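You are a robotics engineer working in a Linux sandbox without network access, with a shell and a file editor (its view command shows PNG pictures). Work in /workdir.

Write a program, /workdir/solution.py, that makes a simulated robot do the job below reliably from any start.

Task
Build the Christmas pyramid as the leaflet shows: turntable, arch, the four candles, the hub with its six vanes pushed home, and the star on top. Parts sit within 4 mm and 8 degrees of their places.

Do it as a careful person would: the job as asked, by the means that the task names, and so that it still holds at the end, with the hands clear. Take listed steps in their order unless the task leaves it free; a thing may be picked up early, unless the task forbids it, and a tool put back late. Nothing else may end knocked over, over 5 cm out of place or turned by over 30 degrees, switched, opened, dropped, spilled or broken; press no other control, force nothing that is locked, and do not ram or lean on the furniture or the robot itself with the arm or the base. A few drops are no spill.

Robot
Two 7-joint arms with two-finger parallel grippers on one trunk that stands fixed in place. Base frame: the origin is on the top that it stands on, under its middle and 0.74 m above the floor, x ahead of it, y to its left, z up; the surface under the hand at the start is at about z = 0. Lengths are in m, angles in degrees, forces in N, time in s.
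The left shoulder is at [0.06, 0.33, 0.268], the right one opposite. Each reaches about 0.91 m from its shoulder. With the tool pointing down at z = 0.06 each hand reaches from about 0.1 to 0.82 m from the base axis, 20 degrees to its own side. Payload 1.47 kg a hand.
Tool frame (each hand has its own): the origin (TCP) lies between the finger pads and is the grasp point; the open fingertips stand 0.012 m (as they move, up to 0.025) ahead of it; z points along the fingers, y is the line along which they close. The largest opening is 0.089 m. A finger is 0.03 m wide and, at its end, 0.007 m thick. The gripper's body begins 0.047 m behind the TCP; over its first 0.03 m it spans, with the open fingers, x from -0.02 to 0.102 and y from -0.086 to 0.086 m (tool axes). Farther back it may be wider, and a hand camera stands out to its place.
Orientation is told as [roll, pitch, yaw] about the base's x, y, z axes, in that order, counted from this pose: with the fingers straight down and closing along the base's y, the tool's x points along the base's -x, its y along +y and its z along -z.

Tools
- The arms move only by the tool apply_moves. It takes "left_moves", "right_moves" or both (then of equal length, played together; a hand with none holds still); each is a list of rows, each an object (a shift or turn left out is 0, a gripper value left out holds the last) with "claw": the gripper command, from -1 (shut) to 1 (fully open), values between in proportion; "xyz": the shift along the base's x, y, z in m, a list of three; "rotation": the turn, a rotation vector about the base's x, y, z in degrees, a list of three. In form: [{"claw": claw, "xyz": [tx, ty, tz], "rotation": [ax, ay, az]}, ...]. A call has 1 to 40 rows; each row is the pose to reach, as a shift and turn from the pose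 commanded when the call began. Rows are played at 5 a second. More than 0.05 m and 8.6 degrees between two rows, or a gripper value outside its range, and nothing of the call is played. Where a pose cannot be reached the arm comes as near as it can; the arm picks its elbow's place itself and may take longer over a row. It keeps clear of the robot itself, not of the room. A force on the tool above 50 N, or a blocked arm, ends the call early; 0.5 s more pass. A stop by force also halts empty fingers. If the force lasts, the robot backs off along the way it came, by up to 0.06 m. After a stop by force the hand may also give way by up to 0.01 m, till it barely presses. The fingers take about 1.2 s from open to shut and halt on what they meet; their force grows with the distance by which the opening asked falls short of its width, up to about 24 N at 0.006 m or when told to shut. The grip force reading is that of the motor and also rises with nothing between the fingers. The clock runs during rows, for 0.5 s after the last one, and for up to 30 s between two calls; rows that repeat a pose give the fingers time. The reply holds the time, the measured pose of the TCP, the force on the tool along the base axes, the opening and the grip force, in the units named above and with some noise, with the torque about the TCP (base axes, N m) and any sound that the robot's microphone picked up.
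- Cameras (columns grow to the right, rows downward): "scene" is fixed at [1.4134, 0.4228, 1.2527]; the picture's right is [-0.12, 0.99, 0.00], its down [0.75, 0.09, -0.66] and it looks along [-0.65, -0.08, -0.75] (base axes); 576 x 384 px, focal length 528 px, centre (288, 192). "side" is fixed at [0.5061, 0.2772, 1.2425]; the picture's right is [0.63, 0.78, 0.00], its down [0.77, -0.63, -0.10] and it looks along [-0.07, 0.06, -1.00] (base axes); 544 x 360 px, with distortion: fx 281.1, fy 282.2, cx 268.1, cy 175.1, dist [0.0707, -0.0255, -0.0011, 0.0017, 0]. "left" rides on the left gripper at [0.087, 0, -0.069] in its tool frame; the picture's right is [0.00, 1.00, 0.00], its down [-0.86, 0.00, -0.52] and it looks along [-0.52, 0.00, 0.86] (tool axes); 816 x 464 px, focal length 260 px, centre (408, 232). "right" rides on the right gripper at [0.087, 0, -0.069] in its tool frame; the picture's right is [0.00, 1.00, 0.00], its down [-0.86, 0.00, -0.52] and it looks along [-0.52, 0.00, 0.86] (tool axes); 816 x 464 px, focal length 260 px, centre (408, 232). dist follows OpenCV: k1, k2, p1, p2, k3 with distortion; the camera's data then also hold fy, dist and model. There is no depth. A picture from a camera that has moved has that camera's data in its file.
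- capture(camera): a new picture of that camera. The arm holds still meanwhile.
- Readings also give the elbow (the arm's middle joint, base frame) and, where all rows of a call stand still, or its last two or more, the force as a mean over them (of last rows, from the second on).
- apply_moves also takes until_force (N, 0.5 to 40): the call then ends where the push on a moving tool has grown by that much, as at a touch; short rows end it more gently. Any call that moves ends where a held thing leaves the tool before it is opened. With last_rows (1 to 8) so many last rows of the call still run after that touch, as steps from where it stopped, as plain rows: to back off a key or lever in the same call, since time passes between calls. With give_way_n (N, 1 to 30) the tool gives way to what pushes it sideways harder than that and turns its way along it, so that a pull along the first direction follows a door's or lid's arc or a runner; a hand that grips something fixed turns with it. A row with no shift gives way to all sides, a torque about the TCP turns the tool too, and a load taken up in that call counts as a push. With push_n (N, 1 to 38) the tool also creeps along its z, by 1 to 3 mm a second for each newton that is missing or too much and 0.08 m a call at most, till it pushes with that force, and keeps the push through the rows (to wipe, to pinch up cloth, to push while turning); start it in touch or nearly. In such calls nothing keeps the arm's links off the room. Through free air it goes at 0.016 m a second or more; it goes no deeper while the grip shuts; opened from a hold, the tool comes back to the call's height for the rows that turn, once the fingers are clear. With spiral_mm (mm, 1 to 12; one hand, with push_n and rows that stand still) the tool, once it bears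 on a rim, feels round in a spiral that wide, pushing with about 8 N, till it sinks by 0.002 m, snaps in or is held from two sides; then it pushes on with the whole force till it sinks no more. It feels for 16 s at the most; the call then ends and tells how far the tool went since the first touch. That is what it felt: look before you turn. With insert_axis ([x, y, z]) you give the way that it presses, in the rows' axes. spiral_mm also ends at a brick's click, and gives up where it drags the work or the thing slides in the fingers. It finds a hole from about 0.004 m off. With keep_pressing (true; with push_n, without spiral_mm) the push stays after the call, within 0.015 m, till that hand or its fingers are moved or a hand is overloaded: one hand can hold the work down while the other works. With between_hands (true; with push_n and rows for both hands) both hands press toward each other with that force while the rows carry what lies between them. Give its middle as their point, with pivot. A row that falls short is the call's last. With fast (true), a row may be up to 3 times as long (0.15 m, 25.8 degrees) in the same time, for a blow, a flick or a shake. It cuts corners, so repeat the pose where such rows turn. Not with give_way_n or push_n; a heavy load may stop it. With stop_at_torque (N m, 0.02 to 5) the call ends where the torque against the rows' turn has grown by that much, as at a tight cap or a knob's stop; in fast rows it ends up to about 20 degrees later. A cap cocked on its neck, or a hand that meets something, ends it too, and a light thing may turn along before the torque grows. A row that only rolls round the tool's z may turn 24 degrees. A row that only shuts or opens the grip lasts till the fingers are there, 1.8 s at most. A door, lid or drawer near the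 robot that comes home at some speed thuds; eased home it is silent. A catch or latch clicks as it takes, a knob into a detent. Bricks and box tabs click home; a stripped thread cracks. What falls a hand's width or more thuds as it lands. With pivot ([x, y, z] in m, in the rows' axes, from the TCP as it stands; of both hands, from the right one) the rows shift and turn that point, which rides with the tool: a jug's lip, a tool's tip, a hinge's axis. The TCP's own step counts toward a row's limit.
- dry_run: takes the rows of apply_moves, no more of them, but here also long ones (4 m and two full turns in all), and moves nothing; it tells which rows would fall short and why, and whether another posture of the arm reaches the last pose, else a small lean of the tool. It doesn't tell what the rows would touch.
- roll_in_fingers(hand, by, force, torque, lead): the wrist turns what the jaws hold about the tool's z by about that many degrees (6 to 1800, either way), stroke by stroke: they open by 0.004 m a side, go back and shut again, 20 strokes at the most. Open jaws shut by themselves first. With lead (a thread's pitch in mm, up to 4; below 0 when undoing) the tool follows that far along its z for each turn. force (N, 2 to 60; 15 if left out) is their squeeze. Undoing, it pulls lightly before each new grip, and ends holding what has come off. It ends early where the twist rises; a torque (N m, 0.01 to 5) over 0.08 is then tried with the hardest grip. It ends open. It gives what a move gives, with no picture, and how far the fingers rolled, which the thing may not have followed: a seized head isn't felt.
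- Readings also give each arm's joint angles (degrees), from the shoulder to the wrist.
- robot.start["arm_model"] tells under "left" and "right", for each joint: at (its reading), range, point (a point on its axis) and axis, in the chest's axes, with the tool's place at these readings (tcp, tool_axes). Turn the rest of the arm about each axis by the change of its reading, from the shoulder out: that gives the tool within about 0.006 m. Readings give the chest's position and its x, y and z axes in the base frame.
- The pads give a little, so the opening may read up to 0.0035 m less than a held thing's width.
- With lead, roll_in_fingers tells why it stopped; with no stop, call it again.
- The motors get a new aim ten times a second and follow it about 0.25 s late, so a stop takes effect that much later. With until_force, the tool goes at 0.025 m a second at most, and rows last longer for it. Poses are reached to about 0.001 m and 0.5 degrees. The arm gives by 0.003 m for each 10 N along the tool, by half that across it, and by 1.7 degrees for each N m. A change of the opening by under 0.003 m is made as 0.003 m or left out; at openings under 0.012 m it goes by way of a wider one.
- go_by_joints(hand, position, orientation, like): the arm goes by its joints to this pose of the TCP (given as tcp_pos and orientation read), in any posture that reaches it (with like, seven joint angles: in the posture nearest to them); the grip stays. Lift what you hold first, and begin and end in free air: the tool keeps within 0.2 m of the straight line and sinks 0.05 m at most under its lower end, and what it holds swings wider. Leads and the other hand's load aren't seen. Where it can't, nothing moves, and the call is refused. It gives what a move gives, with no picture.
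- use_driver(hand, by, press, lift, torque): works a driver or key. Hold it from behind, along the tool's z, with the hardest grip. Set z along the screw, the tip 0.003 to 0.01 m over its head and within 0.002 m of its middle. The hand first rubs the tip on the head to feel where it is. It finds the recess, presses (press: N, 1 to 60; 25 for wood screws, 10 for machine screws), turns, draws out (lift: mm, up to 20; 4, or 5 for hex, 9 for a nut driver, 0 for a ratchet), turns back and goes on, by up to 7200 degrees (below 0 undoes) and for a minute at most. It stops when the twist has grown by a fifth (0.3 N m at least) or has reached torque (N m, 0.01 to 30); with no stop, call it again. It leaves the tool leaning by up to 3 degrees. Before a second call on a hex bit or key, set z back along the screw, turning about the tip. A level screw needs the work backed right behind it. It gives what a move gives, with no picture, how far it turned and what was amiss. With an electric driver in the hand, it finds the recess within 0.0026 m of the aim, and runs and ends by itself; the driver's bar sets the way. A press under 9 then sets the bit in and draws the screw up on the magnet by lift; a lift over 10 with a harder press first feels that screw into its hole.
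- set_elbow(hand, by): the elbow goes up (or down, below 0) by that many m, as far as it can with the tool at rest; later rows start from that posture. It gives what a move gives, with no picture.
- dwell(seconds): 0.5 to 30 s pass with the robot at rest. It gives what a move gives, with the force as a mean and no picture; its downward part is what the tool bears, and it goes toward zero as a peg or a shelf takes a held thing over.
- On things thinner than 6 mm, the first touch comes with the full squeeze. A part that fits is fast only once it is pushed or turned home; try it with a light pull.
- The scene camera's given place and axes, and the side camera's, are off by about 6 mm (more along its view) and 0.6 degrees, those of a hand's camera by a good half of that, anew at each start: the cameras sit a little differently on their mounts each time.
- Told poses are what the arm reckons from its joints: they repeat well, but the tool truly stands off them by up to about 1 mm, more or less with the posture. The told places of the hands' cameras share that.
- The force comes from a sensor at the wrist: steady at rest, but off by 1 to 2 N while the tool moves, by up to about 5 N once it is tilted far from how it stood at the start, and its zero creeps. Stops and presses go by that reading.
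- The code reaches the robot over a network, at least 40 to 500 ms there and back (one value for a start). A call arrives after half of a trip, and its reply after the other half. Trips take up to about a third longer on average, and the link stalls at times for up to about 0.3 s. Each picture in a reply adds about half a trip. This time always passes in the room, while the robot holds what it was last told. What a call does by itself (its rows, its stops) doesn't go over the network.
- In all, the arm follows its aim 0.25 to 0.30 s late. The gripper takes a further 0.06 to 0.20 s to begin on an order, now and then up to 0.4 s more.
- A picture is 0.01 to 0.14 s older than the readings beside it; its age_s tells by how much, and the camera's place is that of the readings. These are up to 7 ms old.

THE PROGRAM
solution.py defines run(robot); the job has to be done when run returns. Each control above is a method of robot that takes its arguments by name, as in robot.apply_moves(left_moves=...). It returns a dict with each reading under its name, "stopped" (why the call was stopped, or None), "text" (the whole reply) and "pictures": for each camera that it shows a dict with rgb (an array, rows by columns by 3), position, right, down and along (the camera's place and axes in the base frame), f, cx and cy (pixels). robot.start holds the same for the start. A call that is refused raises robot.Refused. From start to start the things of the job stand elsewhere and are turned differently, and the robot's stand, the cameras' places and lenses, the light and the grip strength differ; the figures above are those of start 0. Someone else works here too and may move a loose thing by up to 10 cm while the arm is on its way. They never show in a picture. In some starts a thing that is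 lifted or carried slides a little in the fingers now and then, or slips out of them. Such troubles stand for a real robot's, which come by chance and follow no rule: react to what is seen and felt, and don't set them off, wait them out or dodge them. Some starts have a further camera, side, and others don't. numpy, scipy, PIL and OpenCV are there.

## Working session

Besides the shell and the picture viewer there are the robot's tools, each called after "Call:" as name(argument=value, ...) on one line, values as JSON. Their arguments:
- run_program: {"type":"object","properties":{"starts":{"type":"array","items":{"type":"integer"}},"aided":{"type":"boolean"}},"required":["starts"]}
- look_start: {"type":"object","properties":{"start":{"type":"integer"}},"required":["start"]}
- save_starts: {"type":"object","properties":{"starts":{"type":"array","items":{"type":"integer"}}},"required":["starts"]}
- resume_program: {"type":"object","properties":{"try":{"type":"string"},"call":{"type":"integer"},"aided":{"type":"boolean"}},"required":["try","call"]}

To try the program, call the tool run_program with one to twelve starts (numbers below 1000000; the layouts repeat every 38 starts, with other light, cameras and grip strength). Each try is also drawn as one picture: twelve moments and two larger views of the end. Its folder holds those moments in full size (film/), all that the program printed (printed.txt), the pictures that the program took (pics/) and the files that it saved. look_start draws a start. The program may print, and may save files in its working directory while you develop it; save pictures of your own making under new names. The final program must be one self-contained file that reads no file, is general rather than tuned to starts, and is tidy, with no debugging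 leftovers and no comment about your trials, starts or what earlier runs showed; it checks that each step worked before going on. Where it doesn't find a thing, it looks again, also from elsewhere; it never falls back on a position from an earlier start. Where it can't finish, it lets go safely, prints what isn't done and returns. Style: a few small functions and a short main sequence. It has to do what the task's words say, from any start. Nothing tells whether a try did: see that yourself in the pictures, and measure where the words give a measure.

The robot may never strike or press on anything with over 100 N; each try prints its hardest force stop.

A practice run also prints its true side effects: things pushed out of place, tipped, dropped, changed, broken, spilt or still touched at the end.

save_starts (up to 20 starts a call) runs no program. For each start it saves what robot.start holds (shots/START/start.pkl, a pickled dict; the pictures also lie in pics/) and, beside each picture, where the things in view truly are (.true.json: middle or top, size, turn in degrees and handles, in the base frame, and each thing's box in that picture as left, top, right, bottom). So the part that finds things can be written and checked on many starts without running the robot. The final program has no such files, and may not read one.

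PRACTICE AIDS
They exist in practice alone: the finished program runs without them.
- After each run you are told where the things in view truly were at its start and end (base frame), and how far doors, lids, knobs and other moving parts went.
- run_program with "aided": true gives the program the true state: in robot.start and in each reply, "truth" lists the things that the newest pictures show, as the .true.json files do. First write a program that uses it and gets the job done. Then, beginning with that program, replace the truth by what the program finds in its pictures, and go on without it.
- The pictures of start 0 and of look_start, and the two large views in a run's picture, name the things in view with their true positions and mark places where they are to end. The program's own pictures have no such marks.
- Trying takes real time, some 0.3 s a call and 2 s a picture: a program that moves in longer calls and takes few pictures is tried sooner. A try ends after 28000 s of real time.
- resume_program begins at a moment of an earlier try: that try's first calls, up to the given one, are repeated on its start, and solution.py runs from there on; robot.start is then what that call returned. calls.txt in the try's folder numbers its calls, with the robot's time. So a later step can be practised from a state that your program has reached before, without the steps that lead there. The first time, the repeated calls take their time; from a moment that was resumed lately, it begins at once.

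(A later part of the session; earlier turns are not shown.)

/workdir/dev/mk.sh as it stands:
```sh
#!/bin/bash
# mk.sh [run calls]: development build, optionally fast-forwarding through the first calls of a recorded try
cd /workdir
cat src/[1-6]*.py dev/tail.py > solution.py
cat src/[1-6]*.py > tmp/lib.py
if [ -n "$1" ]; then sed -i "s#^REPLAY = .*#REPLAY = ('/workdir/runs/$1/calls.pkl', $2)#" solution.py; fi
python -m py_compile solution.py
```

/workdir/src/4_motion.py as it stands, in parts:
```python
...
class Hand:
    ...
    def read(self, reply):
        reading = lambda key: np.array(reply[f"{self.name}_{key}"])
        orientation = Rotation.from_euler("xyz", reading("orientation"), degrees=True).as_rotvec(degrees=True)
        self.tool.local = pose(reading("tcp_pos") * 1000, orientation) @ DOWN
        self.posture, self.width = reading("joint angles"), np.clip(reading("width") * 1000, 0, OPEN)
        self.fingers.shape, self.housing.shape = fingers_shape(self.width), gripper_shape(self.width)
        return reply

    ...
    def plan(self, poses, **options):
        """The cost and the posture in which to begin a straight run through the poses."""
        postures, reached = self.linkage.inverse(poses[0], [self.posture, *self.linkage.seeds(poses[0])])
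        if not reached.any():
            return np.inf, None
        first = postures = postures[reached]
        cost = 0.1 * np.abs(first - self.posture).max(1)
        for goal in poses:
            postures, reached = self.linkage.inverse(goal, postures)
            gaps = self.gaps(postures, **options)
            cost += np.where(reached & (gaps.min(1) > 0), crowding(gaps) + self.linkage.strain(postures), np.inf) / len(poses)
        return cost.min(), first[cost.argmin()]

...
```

```bash
cd /workdir && python - <<'E'
p='src/4_motion.py'; s=open(p).read()
s=s.replace("cost = 0.1 * np.abs(first - self.posture).max(1)\n","cost = 0.1 * np.abs(first - self.posture).max(1) + 60 * (poses[0][2, 0] < -0.5)\n")
open(p,'w').write(s)
E
dev/mk.sh; export OMP_NUM_THREADS=1 OPENBLAS_NUM_THREADS=1; (python dev/fake.py $(seq 0 18) > tmp/o1.txt 2>&1 & python dev/fake.py $(seq 19 37) > tmp/o2.txt 2>&1; wait); cat tmp/o1.txt tmp/o2.txt | sed 's/-15: 9999, 0: 9999, 15: 9999, //; s/, 90: 9999//'
```

```text
0 10s sim 464 n 251 tuR15 arR68 caL58 caL92 caL65 caL59 huL44 vaL117 vaL93 vaL81 vaL107 vaL83 vaL77 stL119/20 ['{30: 9999, 45: 97, 60: 92, 75: 9999}']  
1 10s sim 455 n 249 tuR15 arR74 caL58 caL92 caL66 caL60 huL43 vaL108 vaL84 vaL77 vaL101 vaL80 vaL76 stL101/20 ['{30: 9999, 45: 97, 60: 92, 75: 9999}']  
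2 10s sim 455 n 248 tuR16 arL74 caL53 caL96 caL65 caL58 huL42 vaL105 vaL80 vaL77 vaL97 vaL75 vaL76 stL101/20 ['{30: 9999, 45: 105, 60: 98, 75: 9999}']  
3 10s sim 473 n 252 tuR16 arR76 caL58 caL93 caL63 caL58 huL46 vaL129/20 vaL101 vaL84 vaL126 vaL90 vaL74 stL100/20 ['{30: 9999, 45: 97, 60: 92, 75: 87, 90: 92}']  
4 10s sim 473 n 253 tuR15 arR71 caL58 caL93 caL66 caL59 huL44 vaL90 vaL77 vaL77 vaL75 vaL75 vaL76 stR105/20 ['{30: 9999, 45: 97, 60: 94, 75: 90, 90: 93}']  
5 12s sim 484 n 251 tuR20 arL99 caL53 caL95 caL64 caL58 huL45 vaL145/20 vaL103 vaL83 vaL128/20 vaL96 vaL77 stR95/20 ['{30: 9999, 45: 105, 60: 98, 75: 9999}']  
6 10s sim 477 n 248 tuR15 arL74 caL50 caL92 caL66 caL59 huL43 vaL149/20 vaL106 vaL93 vaL121 vaL88 vaL79 stR89/20 ['{30: 9999, 45: 105, 60: 98, 75: 9999}']  
7 10s sim 462 n 249 tuR16 arL82 caL49 caL91 caL70 caL63 huL44 vaL121 vaL94 vaL84 vaL110 vaL89 vaL73 stR97/20 ['{30: 9999, 45: 105, 60: 98, 75: 91}']  
8 10s sim 468 n 249 tuR16 arR69 caL59 caL93 caL65 caL59 huL43 vaL108 vaL80 vaL75 vaL95 vaL74 vaL74 stR101/20 ['{30: 9999, 45: 97, 60: 92, 75: 87, 90: 173}']  
9 10s sim 467 n 253 tuR15 arR73 caL62 caL96 caL66 caL60 huL44 vaL131 vaL90 vaL76 vaL124 vaL80 vaL74 stR93/20 ['{30: 9999, 45: 97, 60: 92, 75: 90}']  
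10 10s sim 470 n 249 tuR14 arR70 caL63 caL92 caL65 caL59 huL43 vaL96 vaL83 vaL81 vaL78 vaL77 vaL78 stR101/20 ['{30: 9999, 45: 97, 60: 92, 75: 88}']  
11 10s sim 461 n 250 tuR15 arL80 caL49 caL92 caL67 caL63 huL43 vaL102 vaL82 vaL76 vaL95 vaL74 vaL73 stR99/20 ['{30: 9999, 45: 106, 60: 100, 75: 93}']  
12 10s sim 463 n 253 tuR14 arL71 caL50 caL92 caL64 caL60 huL41 vaL142 vaL94 vaL77 vaL139 vaL97 vaL72 stR99/20 ['{30: 9999, 45: 105, 60: 98, 75: 91, 90: 96}']  
13 11s sim 471 n 254 tuR19 arL71 caL52 caL93 caL67 caL60 huL43 vaL134 vaL95 vaL78 vaL126 vaL84 vaL77 stR93/20 ['{30: 9999, 45: 105, 60: 98, 75: 9999}']  
14 11s sim 464 n 251 tuR35 arR74 caL59 caL92 caL66 caL60 huL43 vaL108 vaL93 vaL119/20 vaL93 vaL79 vaL77 stR99/20 ['{30: 9999, 45: 97, 60: 92, 75: 87}']  
15 10s sim 456 n 249 tuR25 arL72 caL50 caL92 caL65 caL59 huL43 vaL102 vaL79 vaL74 vaL98 vaL73 vaL73 stL103/20 ['{30: 9999, 45: 105, 60: 98, 75: 92}']  
16 12s sim 488 n 259 tuR15 arR71 caL59 caL93 caL63 caL59 huL44 vaL144/20 vaL126 vaL90 vaL142/20 vaL125 vaL80 stR91/20 ['{30: 9999, 45: 97, 60: 92, 75: 87, 90: 88}']  
17 10s sim 467 n 253 tuR21 arR69 caL60 caL92 caL66 caL59 huL44 vaL107 vaL83 vaL77 vaL100 vaL78 vaL76 stR112/40 ['{30: 9999, 45: 97, 60: 94, 75: 9999}']  
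18 10s sim 468 n 252 tuR14 arL68 caL49 caL93 caL66 caL59 huL42 vaL128 vaL92 vaL79 vaL119 vaL78 vaL75 stR101/20 ['{30: 9999, 45: 105, 60: 98, 75: 92}']  
19 10s sim 462 n 251 tuR15 arR69 caL57 caL93 caL63 caL59 huL42 vaL96 vaL78 vaL74 vaL90 vaL73 vaL73 stL114/20 ['{30: 9999, 45: 97, 60: 92, 75: 87, 90: 90}']  
20 11s sim 464 n 252 tuR15 arL67 caL50 caL94 caL62 caL59 huL42 vaL112 vaL93 vaL95 vaL100 vaL82 vaL75 stL105/-20 ['{30: 9999, 45: 105, 60: 98, 75: 91}']  
21 10s sim 465 n 255 tuR14 arR69 caL61 caL97 caL63 caL59 huL43 vaL104 vaL84 vaL76 vaL94 vaL75 vaL73 stR99/20 ['{30: 9999, 45: 97, 60: 92, 75: 87, 90: 88}']  
22 10s sim 469 n 249 tuR26 arL68 caL50 caL92 caL65 caL59 huL42 vaL102 vaL80 vaL76 vaL81 vaL75 vaL75 stR103/20 ['{30: 9999, 45: 105, 60: 98, 75: 91}']  
23 4s sim 111 n 59 tuR14 arR68 caL57 caL103 caL48 []  TROUBLE the left arm finds no way
24 10s sim 460 n 249 tuR18 arL66 caL49 caL92 caL69 caL63 huL43 vaL116 vaL94 vaL81 vaL104 vaL83 vaL77 stR131/-20 ['{30: 9999, 45: 105, 60: 98, 75: 9999}']  
25 10s sim 476 n 250 tuR18 arL74 caL49 caL92 caL66 caL59 huL45 vaL138/20 vaL107 vaL100 vaL124 vaL94 vaL81 stL102/20 ['{30: 9999, 45: 105, 60: 98, 75: 91}']  
26 10s sim 464 n 249 tuR16 arL69 caL49 caL92 caL69 caL63 huL43 vaL113 vaL91 vaL80 vaL102 vaL78 vaL74 stL103/20 ['{30: 9999, 45: 105, 60: 98, 75: 91}']  
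27 10s sim 482 n 250 tuR16 arR66 caL59 caL92 caL66 caL59 huL43 vaL135/20 vaL103 vaL89 vaL128/20 vaL96 vaL77 stR100/20 ['{30: 9999, 45: 97, 60: 92, 75: 87, 90: 88}']  
28 11s sim 480 n 249 tuR16 arR69 caL59 caL92 caL69 caL63 huR51 vaL139/20 vaL106 vaL94 vaL119 vaL89 vaL79 stR96/20 ['{30: 9999, 45: 105, 60: 99, 75: 92}']  
29 10s sim 461 n 251 tuR13 arR81 caL62 caL96 caL65 caL58 huL43 vaL115 vaL84 vaL77 vaL107 vaL76 vaL77 stR97/20 ['{30: 9999, 45: 97, 60: 92, 75: 9999}']  
30 10s sim 464 n 251 tuR14 arR70 caL57 caL93 caL65 caL59 huL43 vaL117 vaL94 vaL130/20 vaL104 vaL85 vaL78 stL100/20 ['{30: 9999, 45: 97, 60: 92, 75: 9999}']  
31 11s sim 451 n 234 tuR15 arL71 caL50 caL93 caL65 caL59 huL42 vaL147/20 vaL129 vaL103 vaL131/20 vaL106 vaL90 ['{30: 9999, 45: 105, 60: 98, 75: 91}']  TROUBLE no grasp suits the star
32 10s sim 458 n 247 tuR16 arL70 caL50 caL92 caL65 caL59 huL44 vaL104 vaL85 vaL78 vaL95 vaL76 vaL76 stR102/20 ['{30: 9999, 45: 105, 60: 98, 75: 94}']  
33 10s sim 465 n 254 tuR18 arR70 caL60 caL93 caL66 caL59 huL42 vaL106 vaL81 vaL74 vaL106 vaL75 vaL72 stL103/20 ['{30: 9999, 45: 97, 60: 92, 75: 87, 90: 94}']  
34 11s sim 466 n 250 tuR15 arL69 caL53 caL96 caL65 caL58 huL43 vaL119 vaL94 vaL87 vaL93 vaL80 vaL79 stR87/20 ['{30: 9999, 45: 105, 60: 98, 75: 9999}']  
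35 4s sim 74 n 38 tuR15 arR68 caL242/-40 []  TROUBLE the left arm finds no way
36 11s sim 482 n 253 tuR13 arR69 caL59 caL93 caL66 caL60 huL44 vaL140/20 vaL107 vaL95 vaL131 vaL88 vaL78 stL105/20 ['{30: 9999, 45: 97, 60: 92, 75: 87}']  
37 10s sim 465 n 253 tuR16 arR97 caL57 caL91 caL68 caL63 huL45 vaL110 vaL81 vaL73 vaL113 vaL78 vaL71 stR98/20 ['{30: 9999, 45: 97, 60: 92, 75: 87, 90: 100}']  
```

Call:
run_program(starts=[2,38,50,57], aided=true)

```text
start 2: the program crashed; ended at 302 s after 153 calls; force stops 0; side effects: pyramid candle is still touched; picture: runs/019_start2/film.png
truly, at the start (base frame, m): pyramid turntable middle [0.554, 0.129, 0.098], turned -54.0 degrees; pyramid arch middle [0.141, 0.098, 0.094], turned 53.0 degrees; pyramid hub middle [0.412, 0.026, 0.019], turned 29.0 degrees; pyramid star middle [0.236, -0.185, 0.026], turned 44.0 degrees; pyramid vane middle [0.679, 0.304, 0.055], turned -19.0 degrees; pyramid vane middle [0.699, 0.361, 0.055], turned -19.0 degrees; pyramid vane middle [0.719, 0.417, 0.055], turned -19.0 degrees; pyramid vane middle [0.632, 0.321, 0.055], turned -19.0 degrees; pyramid vane middle [0.652, 0.377, 0.055], turned -19.0 degrees; pyramid vane middle [0.672, 0.434, 0.055], turned -19.0 degrees; pyramid candle middle [0.496, 0.397, 0.049], turned 45.0 degrees; pyramid candle middle [0.526, 0.427, 0.049], turned 45.0 degrees; pyramid candle middle [0.555, 0.456, 0.049], turned 45.0 degrees; pyramid candle middle [0.585, 0.486, 0.049], turned 45.0 degrees; pyramid base middle [0.4, 0.237, 0.019], turned 45.0 degrees; candle block middle [0.54, 0.442, 0.012], turned 45.0 degrees
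truly, at the end (base frame, m): pyramid turntable middle [0.4, 0.237, 0.12], turned -45.0 degrees; pyramid arch middle [0.4, 0.237, 0.102], turned 45.0 degrees; pyramid hub middle [0.412, 0.026, 0.019], turned 29.0 degrees; pyramid star middle [0.236, -0.185, 0.026], turned 44.0 degrees; pyramid vane middle [0.679, 0.304, 0.055], turned -19.0 degrees; pyramid vane middle [0.699, 0.361, 0.055], turned -19.0 degrees; pyramid vane middle [0.719, 0.417, 0.055], turned -19.0 degrees; pyramid vane middle [0.632, 0.321, 0.055], turned -19.0 degrees; pyramid vane middle [0.652, 0.377, 0.055], turned -19.0 degrees; pyramid vane middle [0.672, 0.434, 0.055], turned -19.0 degrees; pyramid candle middle [0.4, 0.156, 0.057], turned 136.0 degrees; pyramid candle middle [0.319, 0.237, 0.057], turned 165.0 degrees; pyramid candle middle [0.481, 0.235, 0.074], turned -76.0 degrees; pyramid candle middle [0.586, 0.486, 0.049], turned 44.0 degrees; pyramid base middle [0.4, 0.237, 0.019], turned 45.0 degrees; candle block middle [0.541, 0.442, 0.012], turned 44.0 degrees
Traceback (most recent call last):
  File "solution.py", line 1046, in run
    try: plain_run(Recorder(robot, *REPLAY))
         ~~~~~~~~~^^^^^^^^^^^^^^^^^^^^^^^^^^
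  File "solution.py", line 976, in run
    install(cell, candle, Frame(shift(*cup, 20), base), cell.hands)
    ~~~~~~~^^^^^^^^^^^^^^^^^^^^^^^^^^^^^^^^^^^^^^^^^^^^^^^^^^^^^^^^
  File "solution.py", line 909, in install
    insert(cell, hand, seat)
    ~~~~~~^^^^^^^^^^^^^^^^^^
  File "solution.py", line 888, in insert
    raise Trouble(f"the {NAMES[part.shape]} does not go in")
<run_path>.Trouble: the candle does not go in

start 38: the program crashed; ended at 119 s after 118 calls; force stops 0; side effects: none; picture: runs/019_start38/film.png
truly, at the start (base frame, m): pyramid turntable middle [0.151, 0.069, 0.11], turned -40.0 degrees; pyramid arch middle [0.134, 0.191, 0.094], turned 48.0 degrees; pyramid hub middle [0.272, 0.009, 0.019], turned 10.0 degrees; pyramid star middle [0.114, -0.109, 0.026], turned 44.0 degrees; pyramid vane middle [0.65, 0.277, 0.055], turned -40.0 degrees; pyramid vane middle [0.689, 0.322, 0.055], turned -40.0 degrees; pyramid vane middle [0.727, 0.368, 0.055], turned -40.0 degrees; pyramid vane middle [0.612, 0.309, 0.055], turned -40.0 degrees; pyramid vane middle [0.651, 0.355, 0.055], turned -40.0 degrees; pyramid vane middle [0.689, 0.401, 0.055], turned -40.0 degrees; pyramid candle middle [0.504, 0.378, 0.049], turned 45.0 degrees; pyramid candle middle [0.533, 0.408, 0.049], turned 45.0 degrees; pyramid candle middle [0.563, 0.438, 0.049], turned 45.0 degrees; pyramid candle middle [0.592, 0.468, 0.049], turned 45.0 degrees; pyramid base middle [0.4, 0.237, 0.019], turned 45.0 degrees; candle block middle [0.548, 0.423, 0.012], turned 45.0 degrees
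truly, at the end (base frame, m): pyramid turntable middle [0.399, 0.237, 0.12], turned -15.0 degrees; pyramid arch middle [0.134, 0.191, 0.094], turned 48.0 degrees; pyramid hub middle [0.272, 0.009, 0.019], turned 10.0 degrees; pyramid star middle [0.114, -0.109, 0.026], turned 44.0 degrees; pyramid vane middle [0.65, 0.277, 0.055], turned -40.0 degrees; pyramid vane middle [0.689, 0.322, 0.055], turned -40.0 degrees; pyramid vane middle [0.727, 0.368, 0.055], turned -40.0 degrees; pyramid vane middle [0.612, 0.309, 0.055], turned -40.0 degrees; pyramid vane middle [0.651, 0.355, 0.055], turned -40.0 degrees; pyramid vane middle [0.689, 0.401, 0.055], turned -40.0 degrees; pyramid candle middle [0.504, 0.378, 0.049], turned 45.0 degrees; pyramid candle middle [0.533, 0.408, 0.049], turned 45.0 degrees; pyramid candle middle [0.563, 0.438, 0.049], turned 45.0 degrees; pyramid candle middle [0.592, 0.468, 0.049], turned 45.0 degrees; leaflet middle [0.539, 0.701, 0.133], turned 55.0 degrees
Traceback (most recent call last):
  File "solution.py", line 1046, in run
    try: plain_run(Recorder(robot, *REPLAY))
         ~~~~~~~~~^^^^^^^^^^^^^^^^^^^^^^^^^^
  File "solution.py", line 974, in run
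    install(cell, arch, Frame(shift(z=20), base), cell.hands)
    ~~~~~~~^^^^^^^^^^^^^^^^^^^^^^^^^^^^^^^^^^^^^^^^^^^^^^^^^^
  File "solution.py", line 908, in install
    pick(cell, hand, part, grasp)
    ~~~~^^^^^^^^^^^^^^^^^^^^^^^^^
  File "solution.py", line 842, in pick
    hand.go(*pick_run(part, grasp))
    ~~~~~~~^^^^^^^^^^^^^^^^^^^^^^^^
  File "solution.py", line 659, in go
    self.travel(posture)
    ~~~~~~~~~~~^^^^^^^^^
  File "solution.py", line 646, in travel
    for posture in self.route(goal, barred):
                   ~~~~~~~~~~^^^^^^^^^^^^^^
  File "solution.py", line 629, in route
    raise Trouble(f"the {self.name} arm finds no way")
<run_path>.Trouble: the right arm finds no way

start 50: the program crashed; ended at 268 s after 147 calls; force stops 0; side effects: pyramid hub is still touched; picture: runs/019_start50/film.png
truly, at the start (base frame, m): pyramid turntable middle [0.251, 0.068, 0.11], turned -108.0 degrees; pyramid arch middle [0.153, 0.086, 0.094], turned 54.0 degrees; pyramid hub middle [0.464, 0.053, 0.019], turned 28.0 degrees; pyramid star middle [0.127, 0.158, 0.026], turned 136.0 degrees; pyramid vane middle [0.67, 0.253, 0.055], turned -19.0 degrees; pyramid vane middle [0.689, 0.31, 0.055], turned -19.0 degrees; pyramid vane middle [0.708, 0.366, 0.055], turned -19.0 degrees; pyramid vane middle [0.622, 0.269, 0.055], turned -19.0 degrees; pyramid vane middle [0.642, 0.326, 0.055], turned -19.0 degrees; pyramid vane middle [0.661, 0.383, 0.055], turned -19.0 degrees; pyramid candle middle [0.545, 0.413, 0.049], turned 58.0 degrees; pyramid candle middle [0.567, 0.448, 0.049], turned 58.0 degrees; pyramid candle middle [0.59, 0.484, 0.049], turned 58.0 degrees; pyramid candle middle [0.612, 0.519, 0.049], turned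 58.0 degrees; leaflet middle [0.369, 0.653, 0.133], turned 61.0 degrees; pyramid base middle [0.4, 0.237, 0.019], turned 45.0 degrees
truly, at the end (base frame, m): pyramid turntable middle [0.4, 0.237, 0.12], turned -166.0 degrees; pyramid arch middle [0.4, 0.237, 0.102], turned 45.0 degrees; pyramid hub middle [0.464, 0.053, 0.019], turned 28.0 degrees; pyramid star middle [0.127, 0.158, 0.026], turned 136.0 degrees; pyramid vane middle [0.67, 0.253, 0.055], turned -19.0 degrees; pyramid vane middle [0.689, 0.31, 0.055], turned -19.0 degrees; pyramid vane middle [0.708, 0.366, 0.055], turned -19.0 degrees; pyramid vane middle [0.622, 0.269, 0.055], turned -19.0 degrees; pyramid vane middle [0.642, 0.326, 0.055], turned -19.0 degrees; pyramid vane middle [0.661, 0.383, 0.055], turned -19.0 degrees; pyramid candle middle [0.4, 0.156, 0.057], turned 105.0 degrees; pyramid candle middle [0.318, 0.237, 0.057], turned 165.0 degrees; pyramid candle middle [0.481, 0.236, 0.057], turned -75.0 degrees; pyramid candle middle [0.4, 0.318, 0.057], turned -165.0 degrees; pyramid base middle [0.4, 0.237, 0.019], turned 45.0 degrees; parts board middle [0.189, 0.06, 0.015], turned 54.0 degrees
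Traceback (most recent call last):
  File "solution.py", line 1046, in run
    try: plain_run(Recorder(robot, *REPLAY))
         ~~~~~~~~~^^^^^^^^^^^^^^^^^^^^^^^^^^
  File "solution.py", line 977, in run
    install(cell, hub, Frame(shift(z=176), turntable), cell.hands)
    ~~~~~~~^^^^^^^^^^^^^^^^^^^^^^^^^^^^^^^^^^^^^^^^^^^^^^^^^^^^^^^
  File "solution.py", line 908, in install
    pick(cell, hand, part, grasp)
    ~~~~^^^^^^^^^^^^^^^^^^^^^^^^^
  File "solution.py", line 851, in pick
    take(hand, part, grasp)
    ~~~~^^^^^^^^^^^^^^^^^^^
  File "solution.py", line 825, in take
    raise Trouble(f"the fingers missed the {NAMES[part.shape]}")
<run_path>.Trouble: the fingers missed the hub

start 57: the program crashed; ended at 103 s after 84 calls; force stops 0; side effects: none; picture: runs/019_start57/film.png
truly, at the start (base frame, m): pyramid turntable middle [0.202, 0.104, 0.112], turned 39.0 degrees; pyramid arch middle [0.152, 0.166, 0.094], turned 39.0 degrees; pyramid hub middle [0.383, -0.002, 0.019], turned 58.0 degrees; pyramid star middle [0.29, -0.114, 0.026], turned 83.0 degrees; pyramid vane middle [0.689, 0.319, 0.055], turned -31.0 degrees; pyramid vane middle [0.72, 0.371, 0.055], turned -31.0 degrees; pyramid vane middle [0.751, 0.422, 0.055], turned -31.0 degrees; pyramid vane middle [0.646, 0.345, 0.055], turned -31.0 degrees; pyramid vane middle [0.677, 0.397, 0.055], turned -31.0 degrees; pyramid vane middle [0.709, 0.448, 0.055], turned -31.0 degrees; pyramid candle middle [0.486, 0.363, 0.049], turned 68.0 degrees; pyramid candle middle [0.502, 0.402, 0.049], turned 68.0 degrees; pyramid candle middle [0.518, 0.441, 0.049], turned 68.0 degrees; pyramid candle middle [0.534, 0.48, 0.049], turned 68.0 degrees; leaflet middle [0.357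, 0.639, 0.133], turned 39.0 degrees; candle block middle [0.51, 0.421, 0.012], turned 68.0 degrees
truly, at the end (base frame, m): pyramid turntable middle [0.4, 0.237, 0.12], turned 45.0 degrees; pyramid arch middle [0.152, 0.166, 0.094], turned 39.0 degrees; pyramid hub middle [0.383, -0.002, 0.019], turned 58.0 degrees; pyramid star middle [0.29, -0.114, 0.026], turned 83.0 degrees; pyramid vane middle [0.689, 0.319, 0.055], turned -31.0 degrees; pyramid vane middle [0.72, 0.371, 0.055], turned -31.0 degrees; pyramid vane middle [0.751, 0.422, 0.055], turned -31.0 degrees; pyramid vane middle [0.646, 0.345, 0.055], turned -31.0 degrees; pyramid vane middle [0.677, 0.397, 0.055], turned -31.0 degrees; pyramid vane middle [0.709, 0.448, 0.055], turned -31.0 degrees; pyramid candle middle [0.486, 0.363, 0.049], turned 68.0 degrees; pyramid candle middle [0.502, 0.402, 0.049], turned 68.0 degrees; pyramid candle middle [0.518, 0.441, 0.049], turned 68.0 degrees; pyramid candle middle [0.534, 0.48, 0.049], turned 68.0 degrees; leaflet middle [0.357, 0.639, 0.133], turned 39.0 degrees; candle block middle [0.51, 0.421, 0.012], turned 68.0 degrees
Traceback (most recent call last):
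  File "solution.py", line 1046, in run
    try: plain_run(Recorder(robot, *REPLAY))
         ~~~~~~~~~^^^^^^^^^^^^^^^^^^^^^^^^^^
  File "solution.py", line 974, in run
    install(cell, arch, Frame(shift(z=20), base), cell.hands)
    ~~~~~~~^^^^^^^^^^^^^^^^^^^^^^^^^^^^^^^^^^^^^^^^^^^^^^^^^^
  File "solution.py", line 908, in install
    pick(cell, hand, part, grasp)
    ~~~~^^^^^^^^^^^^^^^^^^^^^^^^^
  File "solution.py", line 842, in pick
    hand.go(*pick_run(part, grasp))
    ~~~~~~~^^^^^^^^^^^^^^^^^^^^^^^^
  File "solution.py", line 659, in go
    self.travel(posture)
    ~~~~~~~~~~~^^^^^^^^^
  File "solution.py", line 646, in travel
    for posture in self.route(goal, barred):
                   ~~~~~~~~~~^^^^^^^^^^^^^^
  File "solution.py", line 629, in route
    raise Trouble(f"the {self.name} arm finds no way")
<run_path>.Trouble: the right arm finds no way
```

```bash
cd /workdir && cut -c1-260 runs/019_start2/log.txt | grep -v "capture" | head -150
```

```text
   [2 5s/2.5] go_by_j right t=2.7 [ 369.  -385.4  391.2] [0.0, -0.2, -70.0] F [0.5, 0.2, 0.1] w 88.7 [  -8  -30   -2  118   -1   92 -119] 
   [3 6s/1.5] go_by_j left t=4.3 [450.5 399.8 319.8] [0.1, 0.0, -9.7] F [-0.1, 0.1, 0.3] w 88.7 [-58 -22  40 118  14  80 148] 
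   [5 11s/2.3] go_by_j left t=7.4 [480.4 340.1 320.4] [0.1, -0.1, -100.3] F [-0.4, 0.0, -0.4] w 88.7 [ -2 -12   0 114   0  77  78] 
   [7 16s/2.5] go_by_j left t=10.2 [329.9 250.4 320.2] [0.0, -0.1, -170.3] F [0.0, 0.0, -0.1] w 88.7 [ 17 -39  -1 136   0  84  27] 
   [9 21s/3.6] go_by_j left t=14.1 [470.6 330.2 319.9] [0.3, 0.0, 99.9] F [-0.1, -0.1, 0.1] w 88.7 [  2 -13  -1 116   0  78 -80] 
   [12 28s/2.5] go_by_j left t=18.2 [319.1 510.8 390.3] [-0.2, 0.0, 135.3] F [-0.5, -0.1, -0.3] w 88.7 [-33 -30  -1 118  -1  92 -79] 
   [13 34s/5.6] go_by_j right t=24.2 [399.8  40.5 320. ] [0.2, 0.0, 100.0] F [0.1, 0.3, 0.2] w 88.7 [ 39   5   9  96  -1  79 128] 
   [15 38s/2.3] go_by_j right t=26.9 [299.3 -80.5 319.9] [-0.3, 0.0, 140.2] F [0.0, 0.2, -0.1] w 88.7 [ 44 -26   2 127   1  79  85] 
   [17 42s/2.2] go_by_j right t=29.9 [320.4 -29.9 319.9] [0.1, -0.2, -159.9] F [0.1, 0.1, 0.0] w 88.7 [ 48 -16   0 118   0  78  29] 
find base [399.67 237.23   0.41] 45.1 0.7
find leaflet [536.98 681.61   0.75] 53.8 0.69
find vane rack [674.22 370.25   0.08] 70.2 0.55
find candle block [539.94 441.86   0.3 ] 44.7 0.73
find parts board [177.    71.05  -0.24] 53.3 0.71
find turntable [554.36 130.34  -0.44] 66.7 0.68
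find hub [412.72  26.83  -0.11] 28.8 0.75
find star [ 236.28 -185.02   -0.01] 44.0 0.46
===== turntable
choose turntable left 16 pitch 0 48
   [19 91s/17.0] go_by_j right t=49.3 [ 369.9 -384.9  391.5] [-0.1, 0.1, 141.2] F [-0.2, 0.0, 0.3] w 88.7 [-10 -30   0 118   0  92  29] 
   [20 94s/3.7] apply_m left t=52.1 [318.  510.7 390.3] [-0.2, 0.0, 135.3] F [-0.5, 0.1, -0.2] w 45.3  
   [21 97s/2.5] go_by_j left t=54.3 [553.9 129.5 251.5] [0.2, -0.2, 36.4] F [-0.2, 0.1, -0.5] w 45.3 [  20   11    2   99   -1   70 -121] 
   see turntable 0.77 [554.  130.8  -0.2] y66.7 t0.2 e[ 0.1  1.5 -0.2]
   [23 100s/1.5] apply_m left t=56.6 [553.6 130.2 217.1] [0.1, 0.2, 36.7] F [-0.3, 0.3, -0.3] w 45.3  
   see turntable 0.76 [553.9 130.4  -0.2] y66.6 t0.2 e[ 0.   1.1 -0.2]
   [25 105s/2.9] apply_m left t=60.7 [553.6 130.1 192. ] [0.1, 0.2, 36.7] F [-0.4, 0.0, -0.2] w 45.3  
   [26 108s/3.1] apply_m left t=62.8 [553.7 130.  192.3] [0.0, 0.2, 36.7] F [0.0, 0.2, -0.1] w 5.9  
   [27 112s/3.9] apply_m left t=65.8 [553.2 130.6 232.5] [0.0, 0.2, 36.7] F [-0.3, 0.2, -1.0] w 5.9  
   [28 116s/3.3] go_by_j left t=67.8 [399.8 237.6 256.5] [-0.2, 0.1, 45.2] F [-0.1, 0.4, -1.0] w 5.9 [  16  -24   -1  136    0   68 -120] 
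   see base 0.79 [399.4 238.1   0.3] y45.2 t0.0 e[-0.6  1.1  0.8] | turntable 0.71 [399.6 238.3  63.5] y75.0 t0.1 e[ 0.4  1.2 -0.5]
   off [ 0.23 -0.16 41.2 ] [-0.08 -0.07 -0.14] slip [ 0.09 -0.07 10.23] [-0.03 -0.18  0.11]
   [30 121s/3.2] apply_m left t=70.5 [399.7 237.5 235.9] [-0.2, 0.1, 45.1] F [-0.2, 0.2, -1.2] w 5.9  
   see base 0.81 [399.7 238.1   0.1] y45.1 t0.1 e[-0.3  1.   0.6] | turntable 0.74 [400.4 238.2  42.9] y75.0 t0.1 e[ 0.3  1.  -0.1]
   off [ 0.32 -0.68 20.82] [ 0.02 -0.08 -0.08] slip [-0.01 -0.14 10.3 ] [-0.08 -0.16  0.09]
   [32 126s/2.5] apply_m left t=72.8 [398.7 237.5 236.6] [-0.2, 0.1, 45.1] F [0.1, -0.1, -1.0] w 5.9  
   [33 134s/8.2] apply_m left t=78.5 [399.6 237.4 214.4] [-0.1, 0.2, 45.1] F [-0.4, 0.5, -0.1] w 5.9  
   height -1.0153457843130447
   [34 137s/3.1] apply_m left t=80.6 [399.6 237.6 213.4] [-0.1, 0.2, 45.6] F [0.0, 0.2, -0.2] w 45.0  
   [35 140s/2.4] apply_m left t=82.9 [399.7 238.2 258.9] [-0.1, 0.2, 45.6] F [-0.2, -0.1, -0.5] w 45.0  
   see turntable 0.75 [399.8 237.9  22. ] y75.5 t0.2 e[0.  0.7 0. ] | base 0.81 [399.7 237.9   0.2] y45.1 t0.1 e[-0.3  0.9  0.7]
   seated [ 0.06 -0.14 -0.14] [ 0.18 -0.07  0.32]
===== arch
choose arch left 65 pitch 0 8
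   [37 143s/1.6] apply_m left t=85.0 [399.7 238.2 258.8] [-0.1, 0.2, 45.6] F [0.0, -0.3, -0.6] w 45.0  
   [38 146s/2.4] go_by_j left t=86.9 [289.  114.4 391.1] [-0.4, -0.2, 49.9] F [-0.5, 0.3, -0.4] w 45.0 [ 43 -30   0 118   0  92 -87] 
   [39 148s/1.9] go_by_j left t=88.9 [149.6  96.1 247.1] [0.4, -0.9, 53.2] F [-0.3, 0.3, -0.4] w 45.0 [ 70 -46   0 151  -1  76 -57] the left upper arm leant on something, up to 40 N | hardest press of base, trunk or arm so far: 39 N | stops so far: 1 | stopped
   see arch 0.73 [140.6  99.4  11.7] y53.1 t0.2 e[-0.2  1.2 -0.3] | parts board 0.78 [176.3  72.6  -0.4] y53.2 t0.2 e[-0.7  1.5 -0.4]
   [41 152s/2.0] apply_m left t=91.2 [145.2  98.7 218.5] [0.9, -0.5, 53.5] F [0.3, 1.9, 3.2] w 45.0  the left upper arm leant on something, up to 58 N | hardest press of base, trunk or arm so far: 58 N | stops so far: 2 | stopped in row 3 (left hand): the arm 
   see arch 0.75 [141.   99.1  11.8] y53.1 t0.2 e[ 0.   0.9 -0.2] | parts board 0.79 [176.6  72.2  -0.7] y53.2 t0.4 e[-0.3  1.2 -0.7]
   [43 159s/4.6] apply_m left t=96.5 [141.3  98.9 179.7] [0.3, 0.1, 53.2] F [0.0, 0.0, 0.0] w 45.0  the left upper arm leant on something, up to 36 N | hardest press of base, trunk or arm so far: 58 N | stops so far: 2
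   [44 161s/2.9] apply_m left t=98.4 [141.5  99.7 179.1] [-0.1, -0.1, 53.2] F [0.0, -0.2, -0.2] w 13.9  the left upper arm leant on something, up to 10 N | hardest press of base, trunk or arm so far: 58 N | stops so far: 2
   [45 166s/4.1] apply_m left t=100.4 [141.1 100.9 190.3] [0.7, -0.4, 53.2] F [0.4, 0.0, -0.4] w 13.9  the left upper arm leant on something, up to 58 N | hardest press of base, trunk or arm so far: 58 N | stops so far: 3 | stopped in row 6 (left hand): the ar
   [46 170s/4.5] go_by_j left t=102.7 [141.  100.7 449.9] [0.7, -0.4, 53.2] F [-0.4, 0.0, -0.7] w 13.9 [ 69 -38   1 112   1 106 -57] the left upper arm leant on something, up to 22 N | hardest press of base, trunk or arm so far: 58 N | stops so far: 3
   [47 176s/5.4] go_by_j left t=105.2 [399.5 238.3 411.5] [-0.3, 0.0, 45.0] F [0.0, 0.3, -0.8] w 13.9 [  15  -22    0  109    0   93 -120] hardest press of base, trunk or arm so far: 58 N | stops so far: 3
   [48 178s/2.8] go_by_j left t=106.8 [399.1 237.7 260.8] [0.0, -0.1, 45.1] F [0.1, 0.0, -0.7] w 13.9 [  16  -24    0  135    0   69 -120] hardest press of base, trunk or arm so far: 58 N | stops so far: 3
   see base 0.79 [399.6 238.2   0.3] y45.2 t0.1 e[-0.4  1.2  0.8] | arch 0.80 [399.  237.   93.5] y44.9 t0.2 e[ 1.   0.2 -0.5]
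   off [-1.11 -0.45 73.19] [-0.12  0.25 -0.25] slip [ 1.11 -0.13 10.2 ] [0.19 0.29 0.15]
   [50 185s/3.8] apply_m left t=109.6 [399.5 237.9 240.9] [0.0, -0.1, 45.1] F [-0.2, 0.5, -0.9] w 13.9  hardest press of base, trunk or arm so far: 58 N | stops so far: 3
   see base 0.79 [399.6 237.9   0.3] y45.2 t0.2 e[-0.5  0.9  0.8] | arch 0.83 [399.4 236.7  73.7] y44.9 t0.1 e[ 0.2 -0.2 -0.3]
   off [-0.79 -0.68 53.32] [-0.16  0.14 -0.29] slip [ 1.37 -0.22  9.99] [0.19 0.15 0.19]
   [52 190s/2.6] apply_m left t=111.8 [399.5 238.9 240.7] [0.3, -0.4, 45.6] F [-0.3, 0.2, -0.6] w 13.9  hardest press of base, trunk or arm so far: 58 N | stops so far: 3
   [53 200s/10.7] apply_m left t=118.6 [400.7 238.1 204.7] [0.4, -0.4, 45.6] F [-0.8, 0.3, 0.5] w 13.9  hardest press of base, trunk or arm so far: 58 N | stops so far: 3 | stopped in row 29 (left hand): the force on the tool changed by as much as was asked; t
   height 16.369258200878182
   [54 204s/3.1] apply_m left t=120.1 [399.5 239.4 209.8] [-0.1, -0.1, 45.1] F [-0.1, 0.2, -0.8] w 13.9  hardest press of base, trunk or arm so far: 58 N | stops so far: 3
   see base 0.76 [399.6 238.    0.1] y45.2 t0.2 e[-0.4  1.   0.6] | arch 0.80 [399.5 238.4  42.3] y44.9 t0.3 e[ 1.1  0.2 -0.7]
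   off [ 0.25  0.4  22.21] [-0.23 -0.18 -0.28] slip [ 2.1  -0.28  9.94] [ 0.2  -0.15  0.21]
   [56 208s/2.4] apply_m left t=122.3 [400.7 238.3 208.7] [-0.1, -0.1, 45.6] F [-0.6, 0.2, -0.7] w 13.9  hardest press of base, trunk or arm so far: 58 N | stops so far: 3
   [57 216s/8.0] apply_m left t=128.1 [400.9 238.2 187.3] [0.4, -0.1, 45.5] F [0.1, -1.0, 0.2] w 13.9  hardest press of base, trunk or arm so far: 58 N | stops so far: 3 | stopped in row 24 (left hand): the force on the tool changed by as much as was asked; th
   height -0.7154759979336625
   [58 219s/2.9] apply_m left t=129.9 [400.9 239.5 187.2] [0.4, -0.1, 45.5] F [-0.3, 0.1, 0.2] w 45.3  hardest press of base, trunk or arm so far: 58 N | stops so far: 3
   [59 222s/2.3] apply_m left t=132.2 [400.5 238.8 232.3] [0.4, -0.1, 45.5] F [-0.4, 0.3, -0.6] w 45.3  hardest press of base, trunk or arm so far: 58 N | stops so far: 3
   see arch 0.75 [399.9 237.9  20.9] y45.5 t0.3 e[-0.3  0.5  0.8] | base 0.79 [399.6 238.1   0.3] y45.3 t0.1 e[0.6 1.  0.8]
   seated [ 0.15 -0.29  0.58] [-0.03 -0.23  0.2 ]
===== candle
choose candle left 57 pitch 0 36
   [61 227s/2.6] apply_m left t=134.8 [400.4 238.9 232.1] [0.4, -0.1, 45.5] F [-0.3, 0.1, -0.5] w 36.0  hardest press of base, trunk or arm so far: 58 N | stops so far: 3
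   [62 229s/2.4] go_by_j left t=137.3 [494.9 396.9 289.8] [0.0, 0.1, 44.9] F [-0.2, -0.1, -0.2] w 36.0 [  -7   -7   -2  115    0   73 -144] hardest press of base, trunk or arm so far: 58 N | stops so far: 3
   [63 231s/2.3] go_by_j left t=139.7 [495.5 397.7 139.8] [0.0, 0.1, 44.9] F [-0.2, 0.3, -0.6] w 36.0 [  -7    1   -2  131    0   48 -144] hardest press of base, trunk or arm so far: 58 N | stops so far: 3
   see candle 0.71 [495.7 398.4  12.2] y44.7 t0.5 e[-0.   1.5  0.4] | candle block 0.72 [540.4 442.6   0.2] y44.6 t0.0 e[0.4 0.6 0.2]
   [65 236s/2.5] apply_m left t=142.0 [495.3 397.8 105.2] [0.0, 0.1, 44.4] F [-0.3, 0.2, 0.1] w 36.0  hardest press of base, trunk or arm so far: 58 N | stops so far: 3
   see candle 0.77 [495.5 398.1  11.8] y44.4 t0.4 e[-0.2  0.9  0.1] | candle block 0.72 [540.3 442.4   0. ] y44.6 t0.1 e[0.3 0.3 0. ]
   [67 242s/3.2] apply_m left t=146.1 [494.9 397.7  78.8] [0.0, 0.1, 44.4] F [-0.5, 0.1, -0.7] w 36.0  hardest press of base, trunk or arm so far: 58 N | stops so far: 3
   [68 244s/1.9] apply_m left t=147.8 [495.  397.7  78.9] [0.0, 0.1, 44.4] F [-0.5, 0.0, -0.4] w 13.9  hardest press of base, trunk or arm so far: 58 N | stops so far: 3
   [69 248s/4.7] apply_m left t=150.8 [495.4 397.4 118.9] [0.0, 0.1, 44.4] F [-0.3, -0.2, -0.6] w 13.9  hardest press of base, trunk or arm so far: 58 N | stops so far: 3
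   [70 254s/5.8] go_by_j left t=154.9 [399.7 156.7 387.5] [-0.1, -0.1, 135.0] F [-0.4, 0.1, -0.6] w 13.9 [ 26 -18   0 109   0  89 -18] hardest press of base, trunk or arm so far: 58 N | stops so far: 3
   [71 257s/2.6] go_by_j left t=156.9 [399.6 156.6 127. ] [-0.1, -0.1, 135.0] F [0.0, -0.2, -0.6] w 13.9 [ 26  -8   2 144   0  44 -18] hardest press of base, trunk or arm so far: 58 N | stops so far: 3
   see base 0.66 [398.9 237.8  -0.1] y45.2 t0.2 e[-0.1  0.8  0.4] | candle 0.61 [399.  157.8  59.6] y135.1 t0.5 e[-0.9  1.4 -0.1]
   off [ 0.97 -0.49 39.86] [-0.34 -0.29 -0.16] slip [-0.97  0.01  9.95] [ 0.06 -0.27  0.  ]
   [73 261s/2.3] apply_m left t=159.4 [400.1 156.2 106.4] [0.3, 0.2, 135.5] F [-0.5, 0.3, -0.3] w 13.9  hardest press of base, trunk or arm so far: 58 N | stops so far: 3
   see base 0.66 [398.8 237.8  -0. ] y45.3 t0.2 e[-0.2  0.8  0.5] | candle 0.60 [399.5 156.8  38.5] y135.5 t0.3 e[-0.7  1.  -0.2]
   off [-0.12 -0.13 18.59] [-0.08  0.47  0.27] slip [-1.28  0.03 10.2 ] [0.1  0.27 0.02]
   [75 266s/2.2] apply_m left t=161.6 [400.8 155.9 106.7] [0.3, -0.5, 135.0] F [-0.2, 0.5, -0.3] w 13.9  hardest press of base, trunk or arm so far: 58 N | stops so far: 3
   [76 272s/6.4] apply_m left t=167.2 [400.6 155.7  86.8] [0.3, -0.5, 135.5] F [-1.0, 0.5, 2.3] w 13.9  hardest press of base, trunk or arm so far: 58 N | stops so far: 3
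   height -1.3254168494320524
   [77 274s/1.6] apply_m left t=168.8 [400.3 155.6  85.4] [0.3, -0.5, 135.5] F [-0.4, 0.2, -0.2] w 35.7  hardest press of base, trunk or arm so far: 58 N | stops so far: 3
   [78 277s/2.6] apply_m left t=171.1 [400.7 155.7 131. ] [0.2, -0.3, 135.5] F [-0.2, 0.2, -0.5] w 35.7  hardest press of base, trunk or arm so far: 58 N | stops so far: 3
   see candle 0.77 [399.2 157.1  20.3] y135.2 t0.6 e[-0.4  0.9  0.5] | base 0.65 [398.8 238.2   0. ] y45.2 t0.3 e[-0.1  1.2  0.5]
   seated [-0.08  0.02  0.22] [-0.03 -0.45 -0.03]
===== candle
choose candle left 95 pitch 0 36
   [80 281s/1.9] apply_m left t=173.5 [400.6 155.7 130.7] [0.3, -0.4, 135.5] F [-0.2, 0.3, -0.4] w 35.7  hardest press of base, trunk or arm so far: 58 N | stops so far: 3
   [81 283s/1.9] go_by_j left t=175.2 [400.4 155.6 280.4] [0.2, -0.2, 135.5] F [0.0, 0.3, -0.4] w 35.7 [ 25 -18   2 127   1  72 -18] hardest press of base, trunk or arm so far: 58 N | stops so far: 3
   [82 285s/2.2] go_by_j left t=177.1 [524.1 428.5 139.6] [0.2, -0.2, -165.3] F [-0.3, 0.4, -0.4] w 35.7 [-11   7  -1 123   0  49   2] hardest press of base, trunk or arm so far: 58 N | stops so far: 3
   see candle 0.80 [525.2 427.1  11.2] y44.5 t0.3 e[ 0.   0.2 -0.5] | candle block 0.72 [540.1 442.   -0.7] y44.7 t0.3 e[ 0.1 -0.1 -0.7]
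   [84 289s/1.7] apply_m left t=179.4 [525.  427.2 103.8] [0.0, 0.0, -165.4] F [0.0, 0.4, -0.3] w 35.7  hardest press of base, trunk or arm so far: 58 N | stops so far: 3
   see candle 0.81 [525.1 427.2  11. ] y44.3 t0.7 e[-0.4  0.  -0.8] | candle block 0.70 [540.  442.   -1.1] y44.7 t0.7 e[ 0.1 -0.1 -1.1]
   [86 295s/3.0] apply_m left t=183.6 [525.3 426.9  78.1] [0.2, 0.0, -165.7] F [-0.3, 0.1, -0.1] w 35.7  hardest press of base, trunk or arm so far: 58 N | stops so far: 3
   [87 296s/1.9] apply_m left t=185.3 [525.4 426.9  78.3] [0.2, 0.0, -165.7] F [-0.3, 0.5, 0.0] w 13.9  hardest press of base, trunk or arm so far: 58 N | stops so far: 3
   [88 301s/4.2] apply_m left t=188.2 [525.6 426.6 118.3] [0.2, 0.0, -165.7] F [-0.2, 0.0, -0.6] w 13.9  hardest press of base, trunk or arm so far: 58 N | stops so far: 3
   [89 308s/7.0] go_by_j left t=192.8 [318.4 237.9 387.7] [-0.3, 0.0, -44.9] F [0.0, 0.3, -0.5] w 13.9 [  5 -38   9 123   6  95 147] hardest press of base, trunk or arm so far: 58 N | stops so far: 3
   [90 312s/4.1] go_by_j left t=194.6 [318.2 237.2 197.6] [-0.2, 0.2, -44.7] F [-0.4, 0.1, -0.4] w 13.9 [  4 -40  14 155  10  64 146] hardest press of base, trunk or arm so far: 58 N | stops so far: 3
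   [91 315s/2.3] go_by_j left t=196.0 [318.  238.2 127.2] [-0.2, 0.2, -44.7] F [-0.6, 0.4, -0.1] w 13.9 [  4 -32  16 163  12  49 146] hardest press of base, trunk or arm so far: 58 N | stops so far: 3
   see base 0.73 [399.6 236.8  -0.4] y45.1 t0.1 e[ 0.7 -0.2  0.1] | candle 0.56 [319.4 237.3  60.7] y165.3 t0.9 e[ 1.  -0.3 -0. ]
   off [-0.48 -0.83 40.98] [0.48 0.8  0.2 ] slip [-0.13  0.04  8.81] [-0.06 -1.16 -0.02]
   [93 320s/2.6] apply_m left t=198.6 [318.  236.5 105.2] [-0.2, 0.9, -44.7] F [-0.5, 0.2, -0.3] w 13.9  hardest press of base, trunk or arm so far: 58 N | stops so far: 3
   see base 0.70 [399.7 237.   -0.5] y45.2 t0.2 e[ 0.7 -0.   0. ] | candle 0.51 [317.7 236.9  39. ] y165.3 t0.3 e[-0.1 -0.1  0.3]
   off [ 0.94  0.02 19.46] [ 0.16 -0.19  0.13] slip [0.08 0.04 8.66] [-0.02 -0.76 -0.01]
   [95 324s/2.2] apply_m left t=200.7 [318.9 236.7 105.3] [-0.2, 0.9, -45.2] F [-0.2, 0.0, -0.3] w 13.9  hardest press of base, trunk or arm so far: 58 N | stops so far: 3
   [96 332s/7.8] apply_m left t=205.8 [318.7 236.1  86.3] [0.1, 1.0, -45.0] F [-0.3, 0.4, -0.1] w 13.9  hardest press of base, trunk or arm so far: 58 N | stops so far: 3 | stopped in row 21 (left hand): the force on the tool changed by as much as was asked; t
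   height 0.06228858289609818
   [97 335s/3.3] apply_m left t=207.6 [318.7 236.1  86.2] [0.0, 1.0, -45.0] F [-0.3, 0.3, -0.4] w 35.7  hardest press of base, trunk or arm so far: 58 N | stops so far: 3
   [98 338s/2.7] apply_m left t=209.9 [319.1 235.6 131.1] [0.0, 0.9, -45.0] F [-0.3, -0.1, -0.5] w 35.7  hardest press of base, trunk or arm so far: 58 N | stops so far: 3
   see candle 0.74 [318.6 237.   20.7] y165.2 t0.2 e[ 0.5 -0.1  1. ] | base 0.69 [399.6 237.2  -0.6] y45.2 t0.2 e[ 0.6  0.1 -0.1]
   seated [-0.   -0.1   1.32] [0.05 0.27 0.05]
===== candle
choose candle left 65 pitch 0 36
   [100 342s/2.1] apply_m left t=212.3 [319.1 235.5 131.1] [0.0, 0.9, -45.0] F [-0.5, -0.1, -0.5] w 35.7  hardest press of base, trunk or arm so far: 58 N | stops so far: 3
   [101 344s/1.8] go_by_j left t=213.9 [319.4 235.7 201.3] [0.1, 0.8, -45.0] F [-0.3, 0.1, -0.4] w 35.7 [  3 -39  16 154  10  65 146] hardest press of base, trunk or arm so far: 58 N | stops so far: 3
   [102 346s/1.9] go_by_j left t=215.7 [319.4 235.6 391.3] [0.1, 0.7, -45.2] F [-0.5, 0.4, -0.5] w 35.7 [  0 -38  12 122   7  96 145] hardest press of base, trunk or arm so far: 58 N | stops so far: 3
   [103 349s/3.1] go_by_j left t=218.5 [555.1 456.7 139.4] [0.1, -0.1, -105.5] F [-0.7, -0.2, -0.2] w 35.7 [-14  14  -1 115   0  51  60] hardest press of base, trunk or arm so far: 58 N | stops so far: 3
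   see candle 0.80 [555.1 456.8  10.6] y44.9 t0.4 e[ 0.1  0.5 -1.2] | candle block 0.75 [540.2 442.   -1.2] y44.7 t0.5 e[ 0.3  0.  -1.2]
   [105 353s/1.8] apply_m left t=220.8 [554.6 455.8 103.3] [-0.2, -0.1, -104.9] F [-0.8, 0.2, -0.1] w 35.7  hardest press of base, trunk or arm so far: 58 N | stops so far: 3
   see candle 0.85 [555.4 456.3  10.4] y45.0 t0.9 e[ 0.2 -0.2 -1.3] | candle block 0.73 [540.5 441.6  -1.2] y44.7 t0.6 e[ 0.6 -0.4 -1.2]
   [107 359s/3.6] apply_m left t=224.9 [555.1 456.5  77.7] [-0.2, -0.1, -104.9] F [-0.3, 0.3, -0.5] w 35.7  hardest press of base, trunk or arm so far: 58 N | stops so far: 3
   [108 361s/2.3] apply_m left t=226.6 [555.3 456.5  78. ] [-0.2, 0.0, -104.9] F [-0.1, 0.2, -0.3] w 13.9  hardest press of base, trunk or arm so far: 58 N | stops so far: 3
   [109 365s/4.0] apply_m left t=229.6 [555.7 457.3 117.9] [-0.1, 0.0, -104.9] F [-0.7, 0.2, -0.5] w 13.9  hardest press of base, trunk or arm so far: 58 N | stops so far: 3
   [110 370s/4.8] go_by_j left t=232.8 [480.3 236.7 276.5] [-0.1, -0.1, 134.9] F [-0.7, 0.2, -0.5] w 13.9 [ 12  -9   1 119   0  70 -33] hardest press of base, trunk or arm so far: 58 N | stops so far: 3
   [111 373s/3.1] go_by_j left t=234.4 [480.6 236.9 126.4] [-0.1, -0.1, 135.0] F [-0.7, 0.5, -0.5] w 13.9 [ 11   1   1 134   0  45 -32] hardest press of base, trunk or arm so far: 58 N | stops so far: 3
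   see base 0.64 [399.2 237.8  -0. ] y45.3 t0.4 e[0.3 0.7 0.5] | candle 0.73 [478.4 239.1  56.3] y-75.0 t2.8 e[-4.   4.4 -4.5]
   off [-1.76 -1.66 36.59] [ 1.62 -2.75 -0.22] slip [-5.7   0.21 12.9 ] [-0.07  3.06  0.01]
   [113 378s/3.2] apply_m left t=237.1 [485.4 233.6 108.2] [-0.3, -3.3, 135.4] F [-0.5, 0.0, -0.4] w 13.9  hardest press of base, trunk or arm so far: 58 N | stops so far: 3
   see base 0.61 [399.1 238.1   0.1] y45.2 t0.2 e[0.1 1.  0.6] | candle 0.70 [481.1 238.5  38.9] y-74.6 t0.6 e[-2.9  4.1 -3.8]
   off [ 0.05  0.94 18.86] [0.08 0.43 0.18] slip [-5.05  0.3  12.36] [ 0.02  2.89 -0.  ]
   [115 383s/2.6] apply_m left t=239.2 [484.2 233.6 108.4] [0.0, -2.9, 135.4] F [-0.4, -0.1, -0.4] w 13.9  hardest press of base, trunk or arm so far: 58 N | stops so far: 3
   [116 388s/5.2] apply_m left t=242.6 [485.  233.5 100.1] [0.0, -2.9, 135.4] F [0.1, 0.2, 0.2] w 13.9  hardest press of base, trunk or arm so far: 58 N | stops so far: 3 | stopped in row 12 (left hand): the force on the tool changed by as much as was asked; t
   height 9.967695600731854
   [117 391s/3.0] apply_m left t=244.2 [484.1 234.5 105.6] [0.1, -2.9, 134.9] F [-0.2, 0.5, -0.4] w 13.9  hardest press of base, trunk or arm so far: 58 N | stops so far: 3
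   see base 0.60 [398.7 237.9   0. ] y45.2 t0.1 e[-0.3  0.9  0.5] | candle 0.70 [479.7 238.4  36.3] y-75.1 t0.3 e[-3.1  3.2 -3.5]
   off [-0.21  0.06 16.2 ] [-0.15  0.28 -0.33] slip [-4.67  0.36 12.08] [ 0.05  2.71 -0.01]
   [119 396s/2.6] apply_m left t=246.4 [483.9 234.5 104.4] [0.1, -2.9, 135.4] F [-0.6, 0.5, -0.4] w 13.9  hardest press of base, trunk or arm so far: 58 N | stops so far: 3
```

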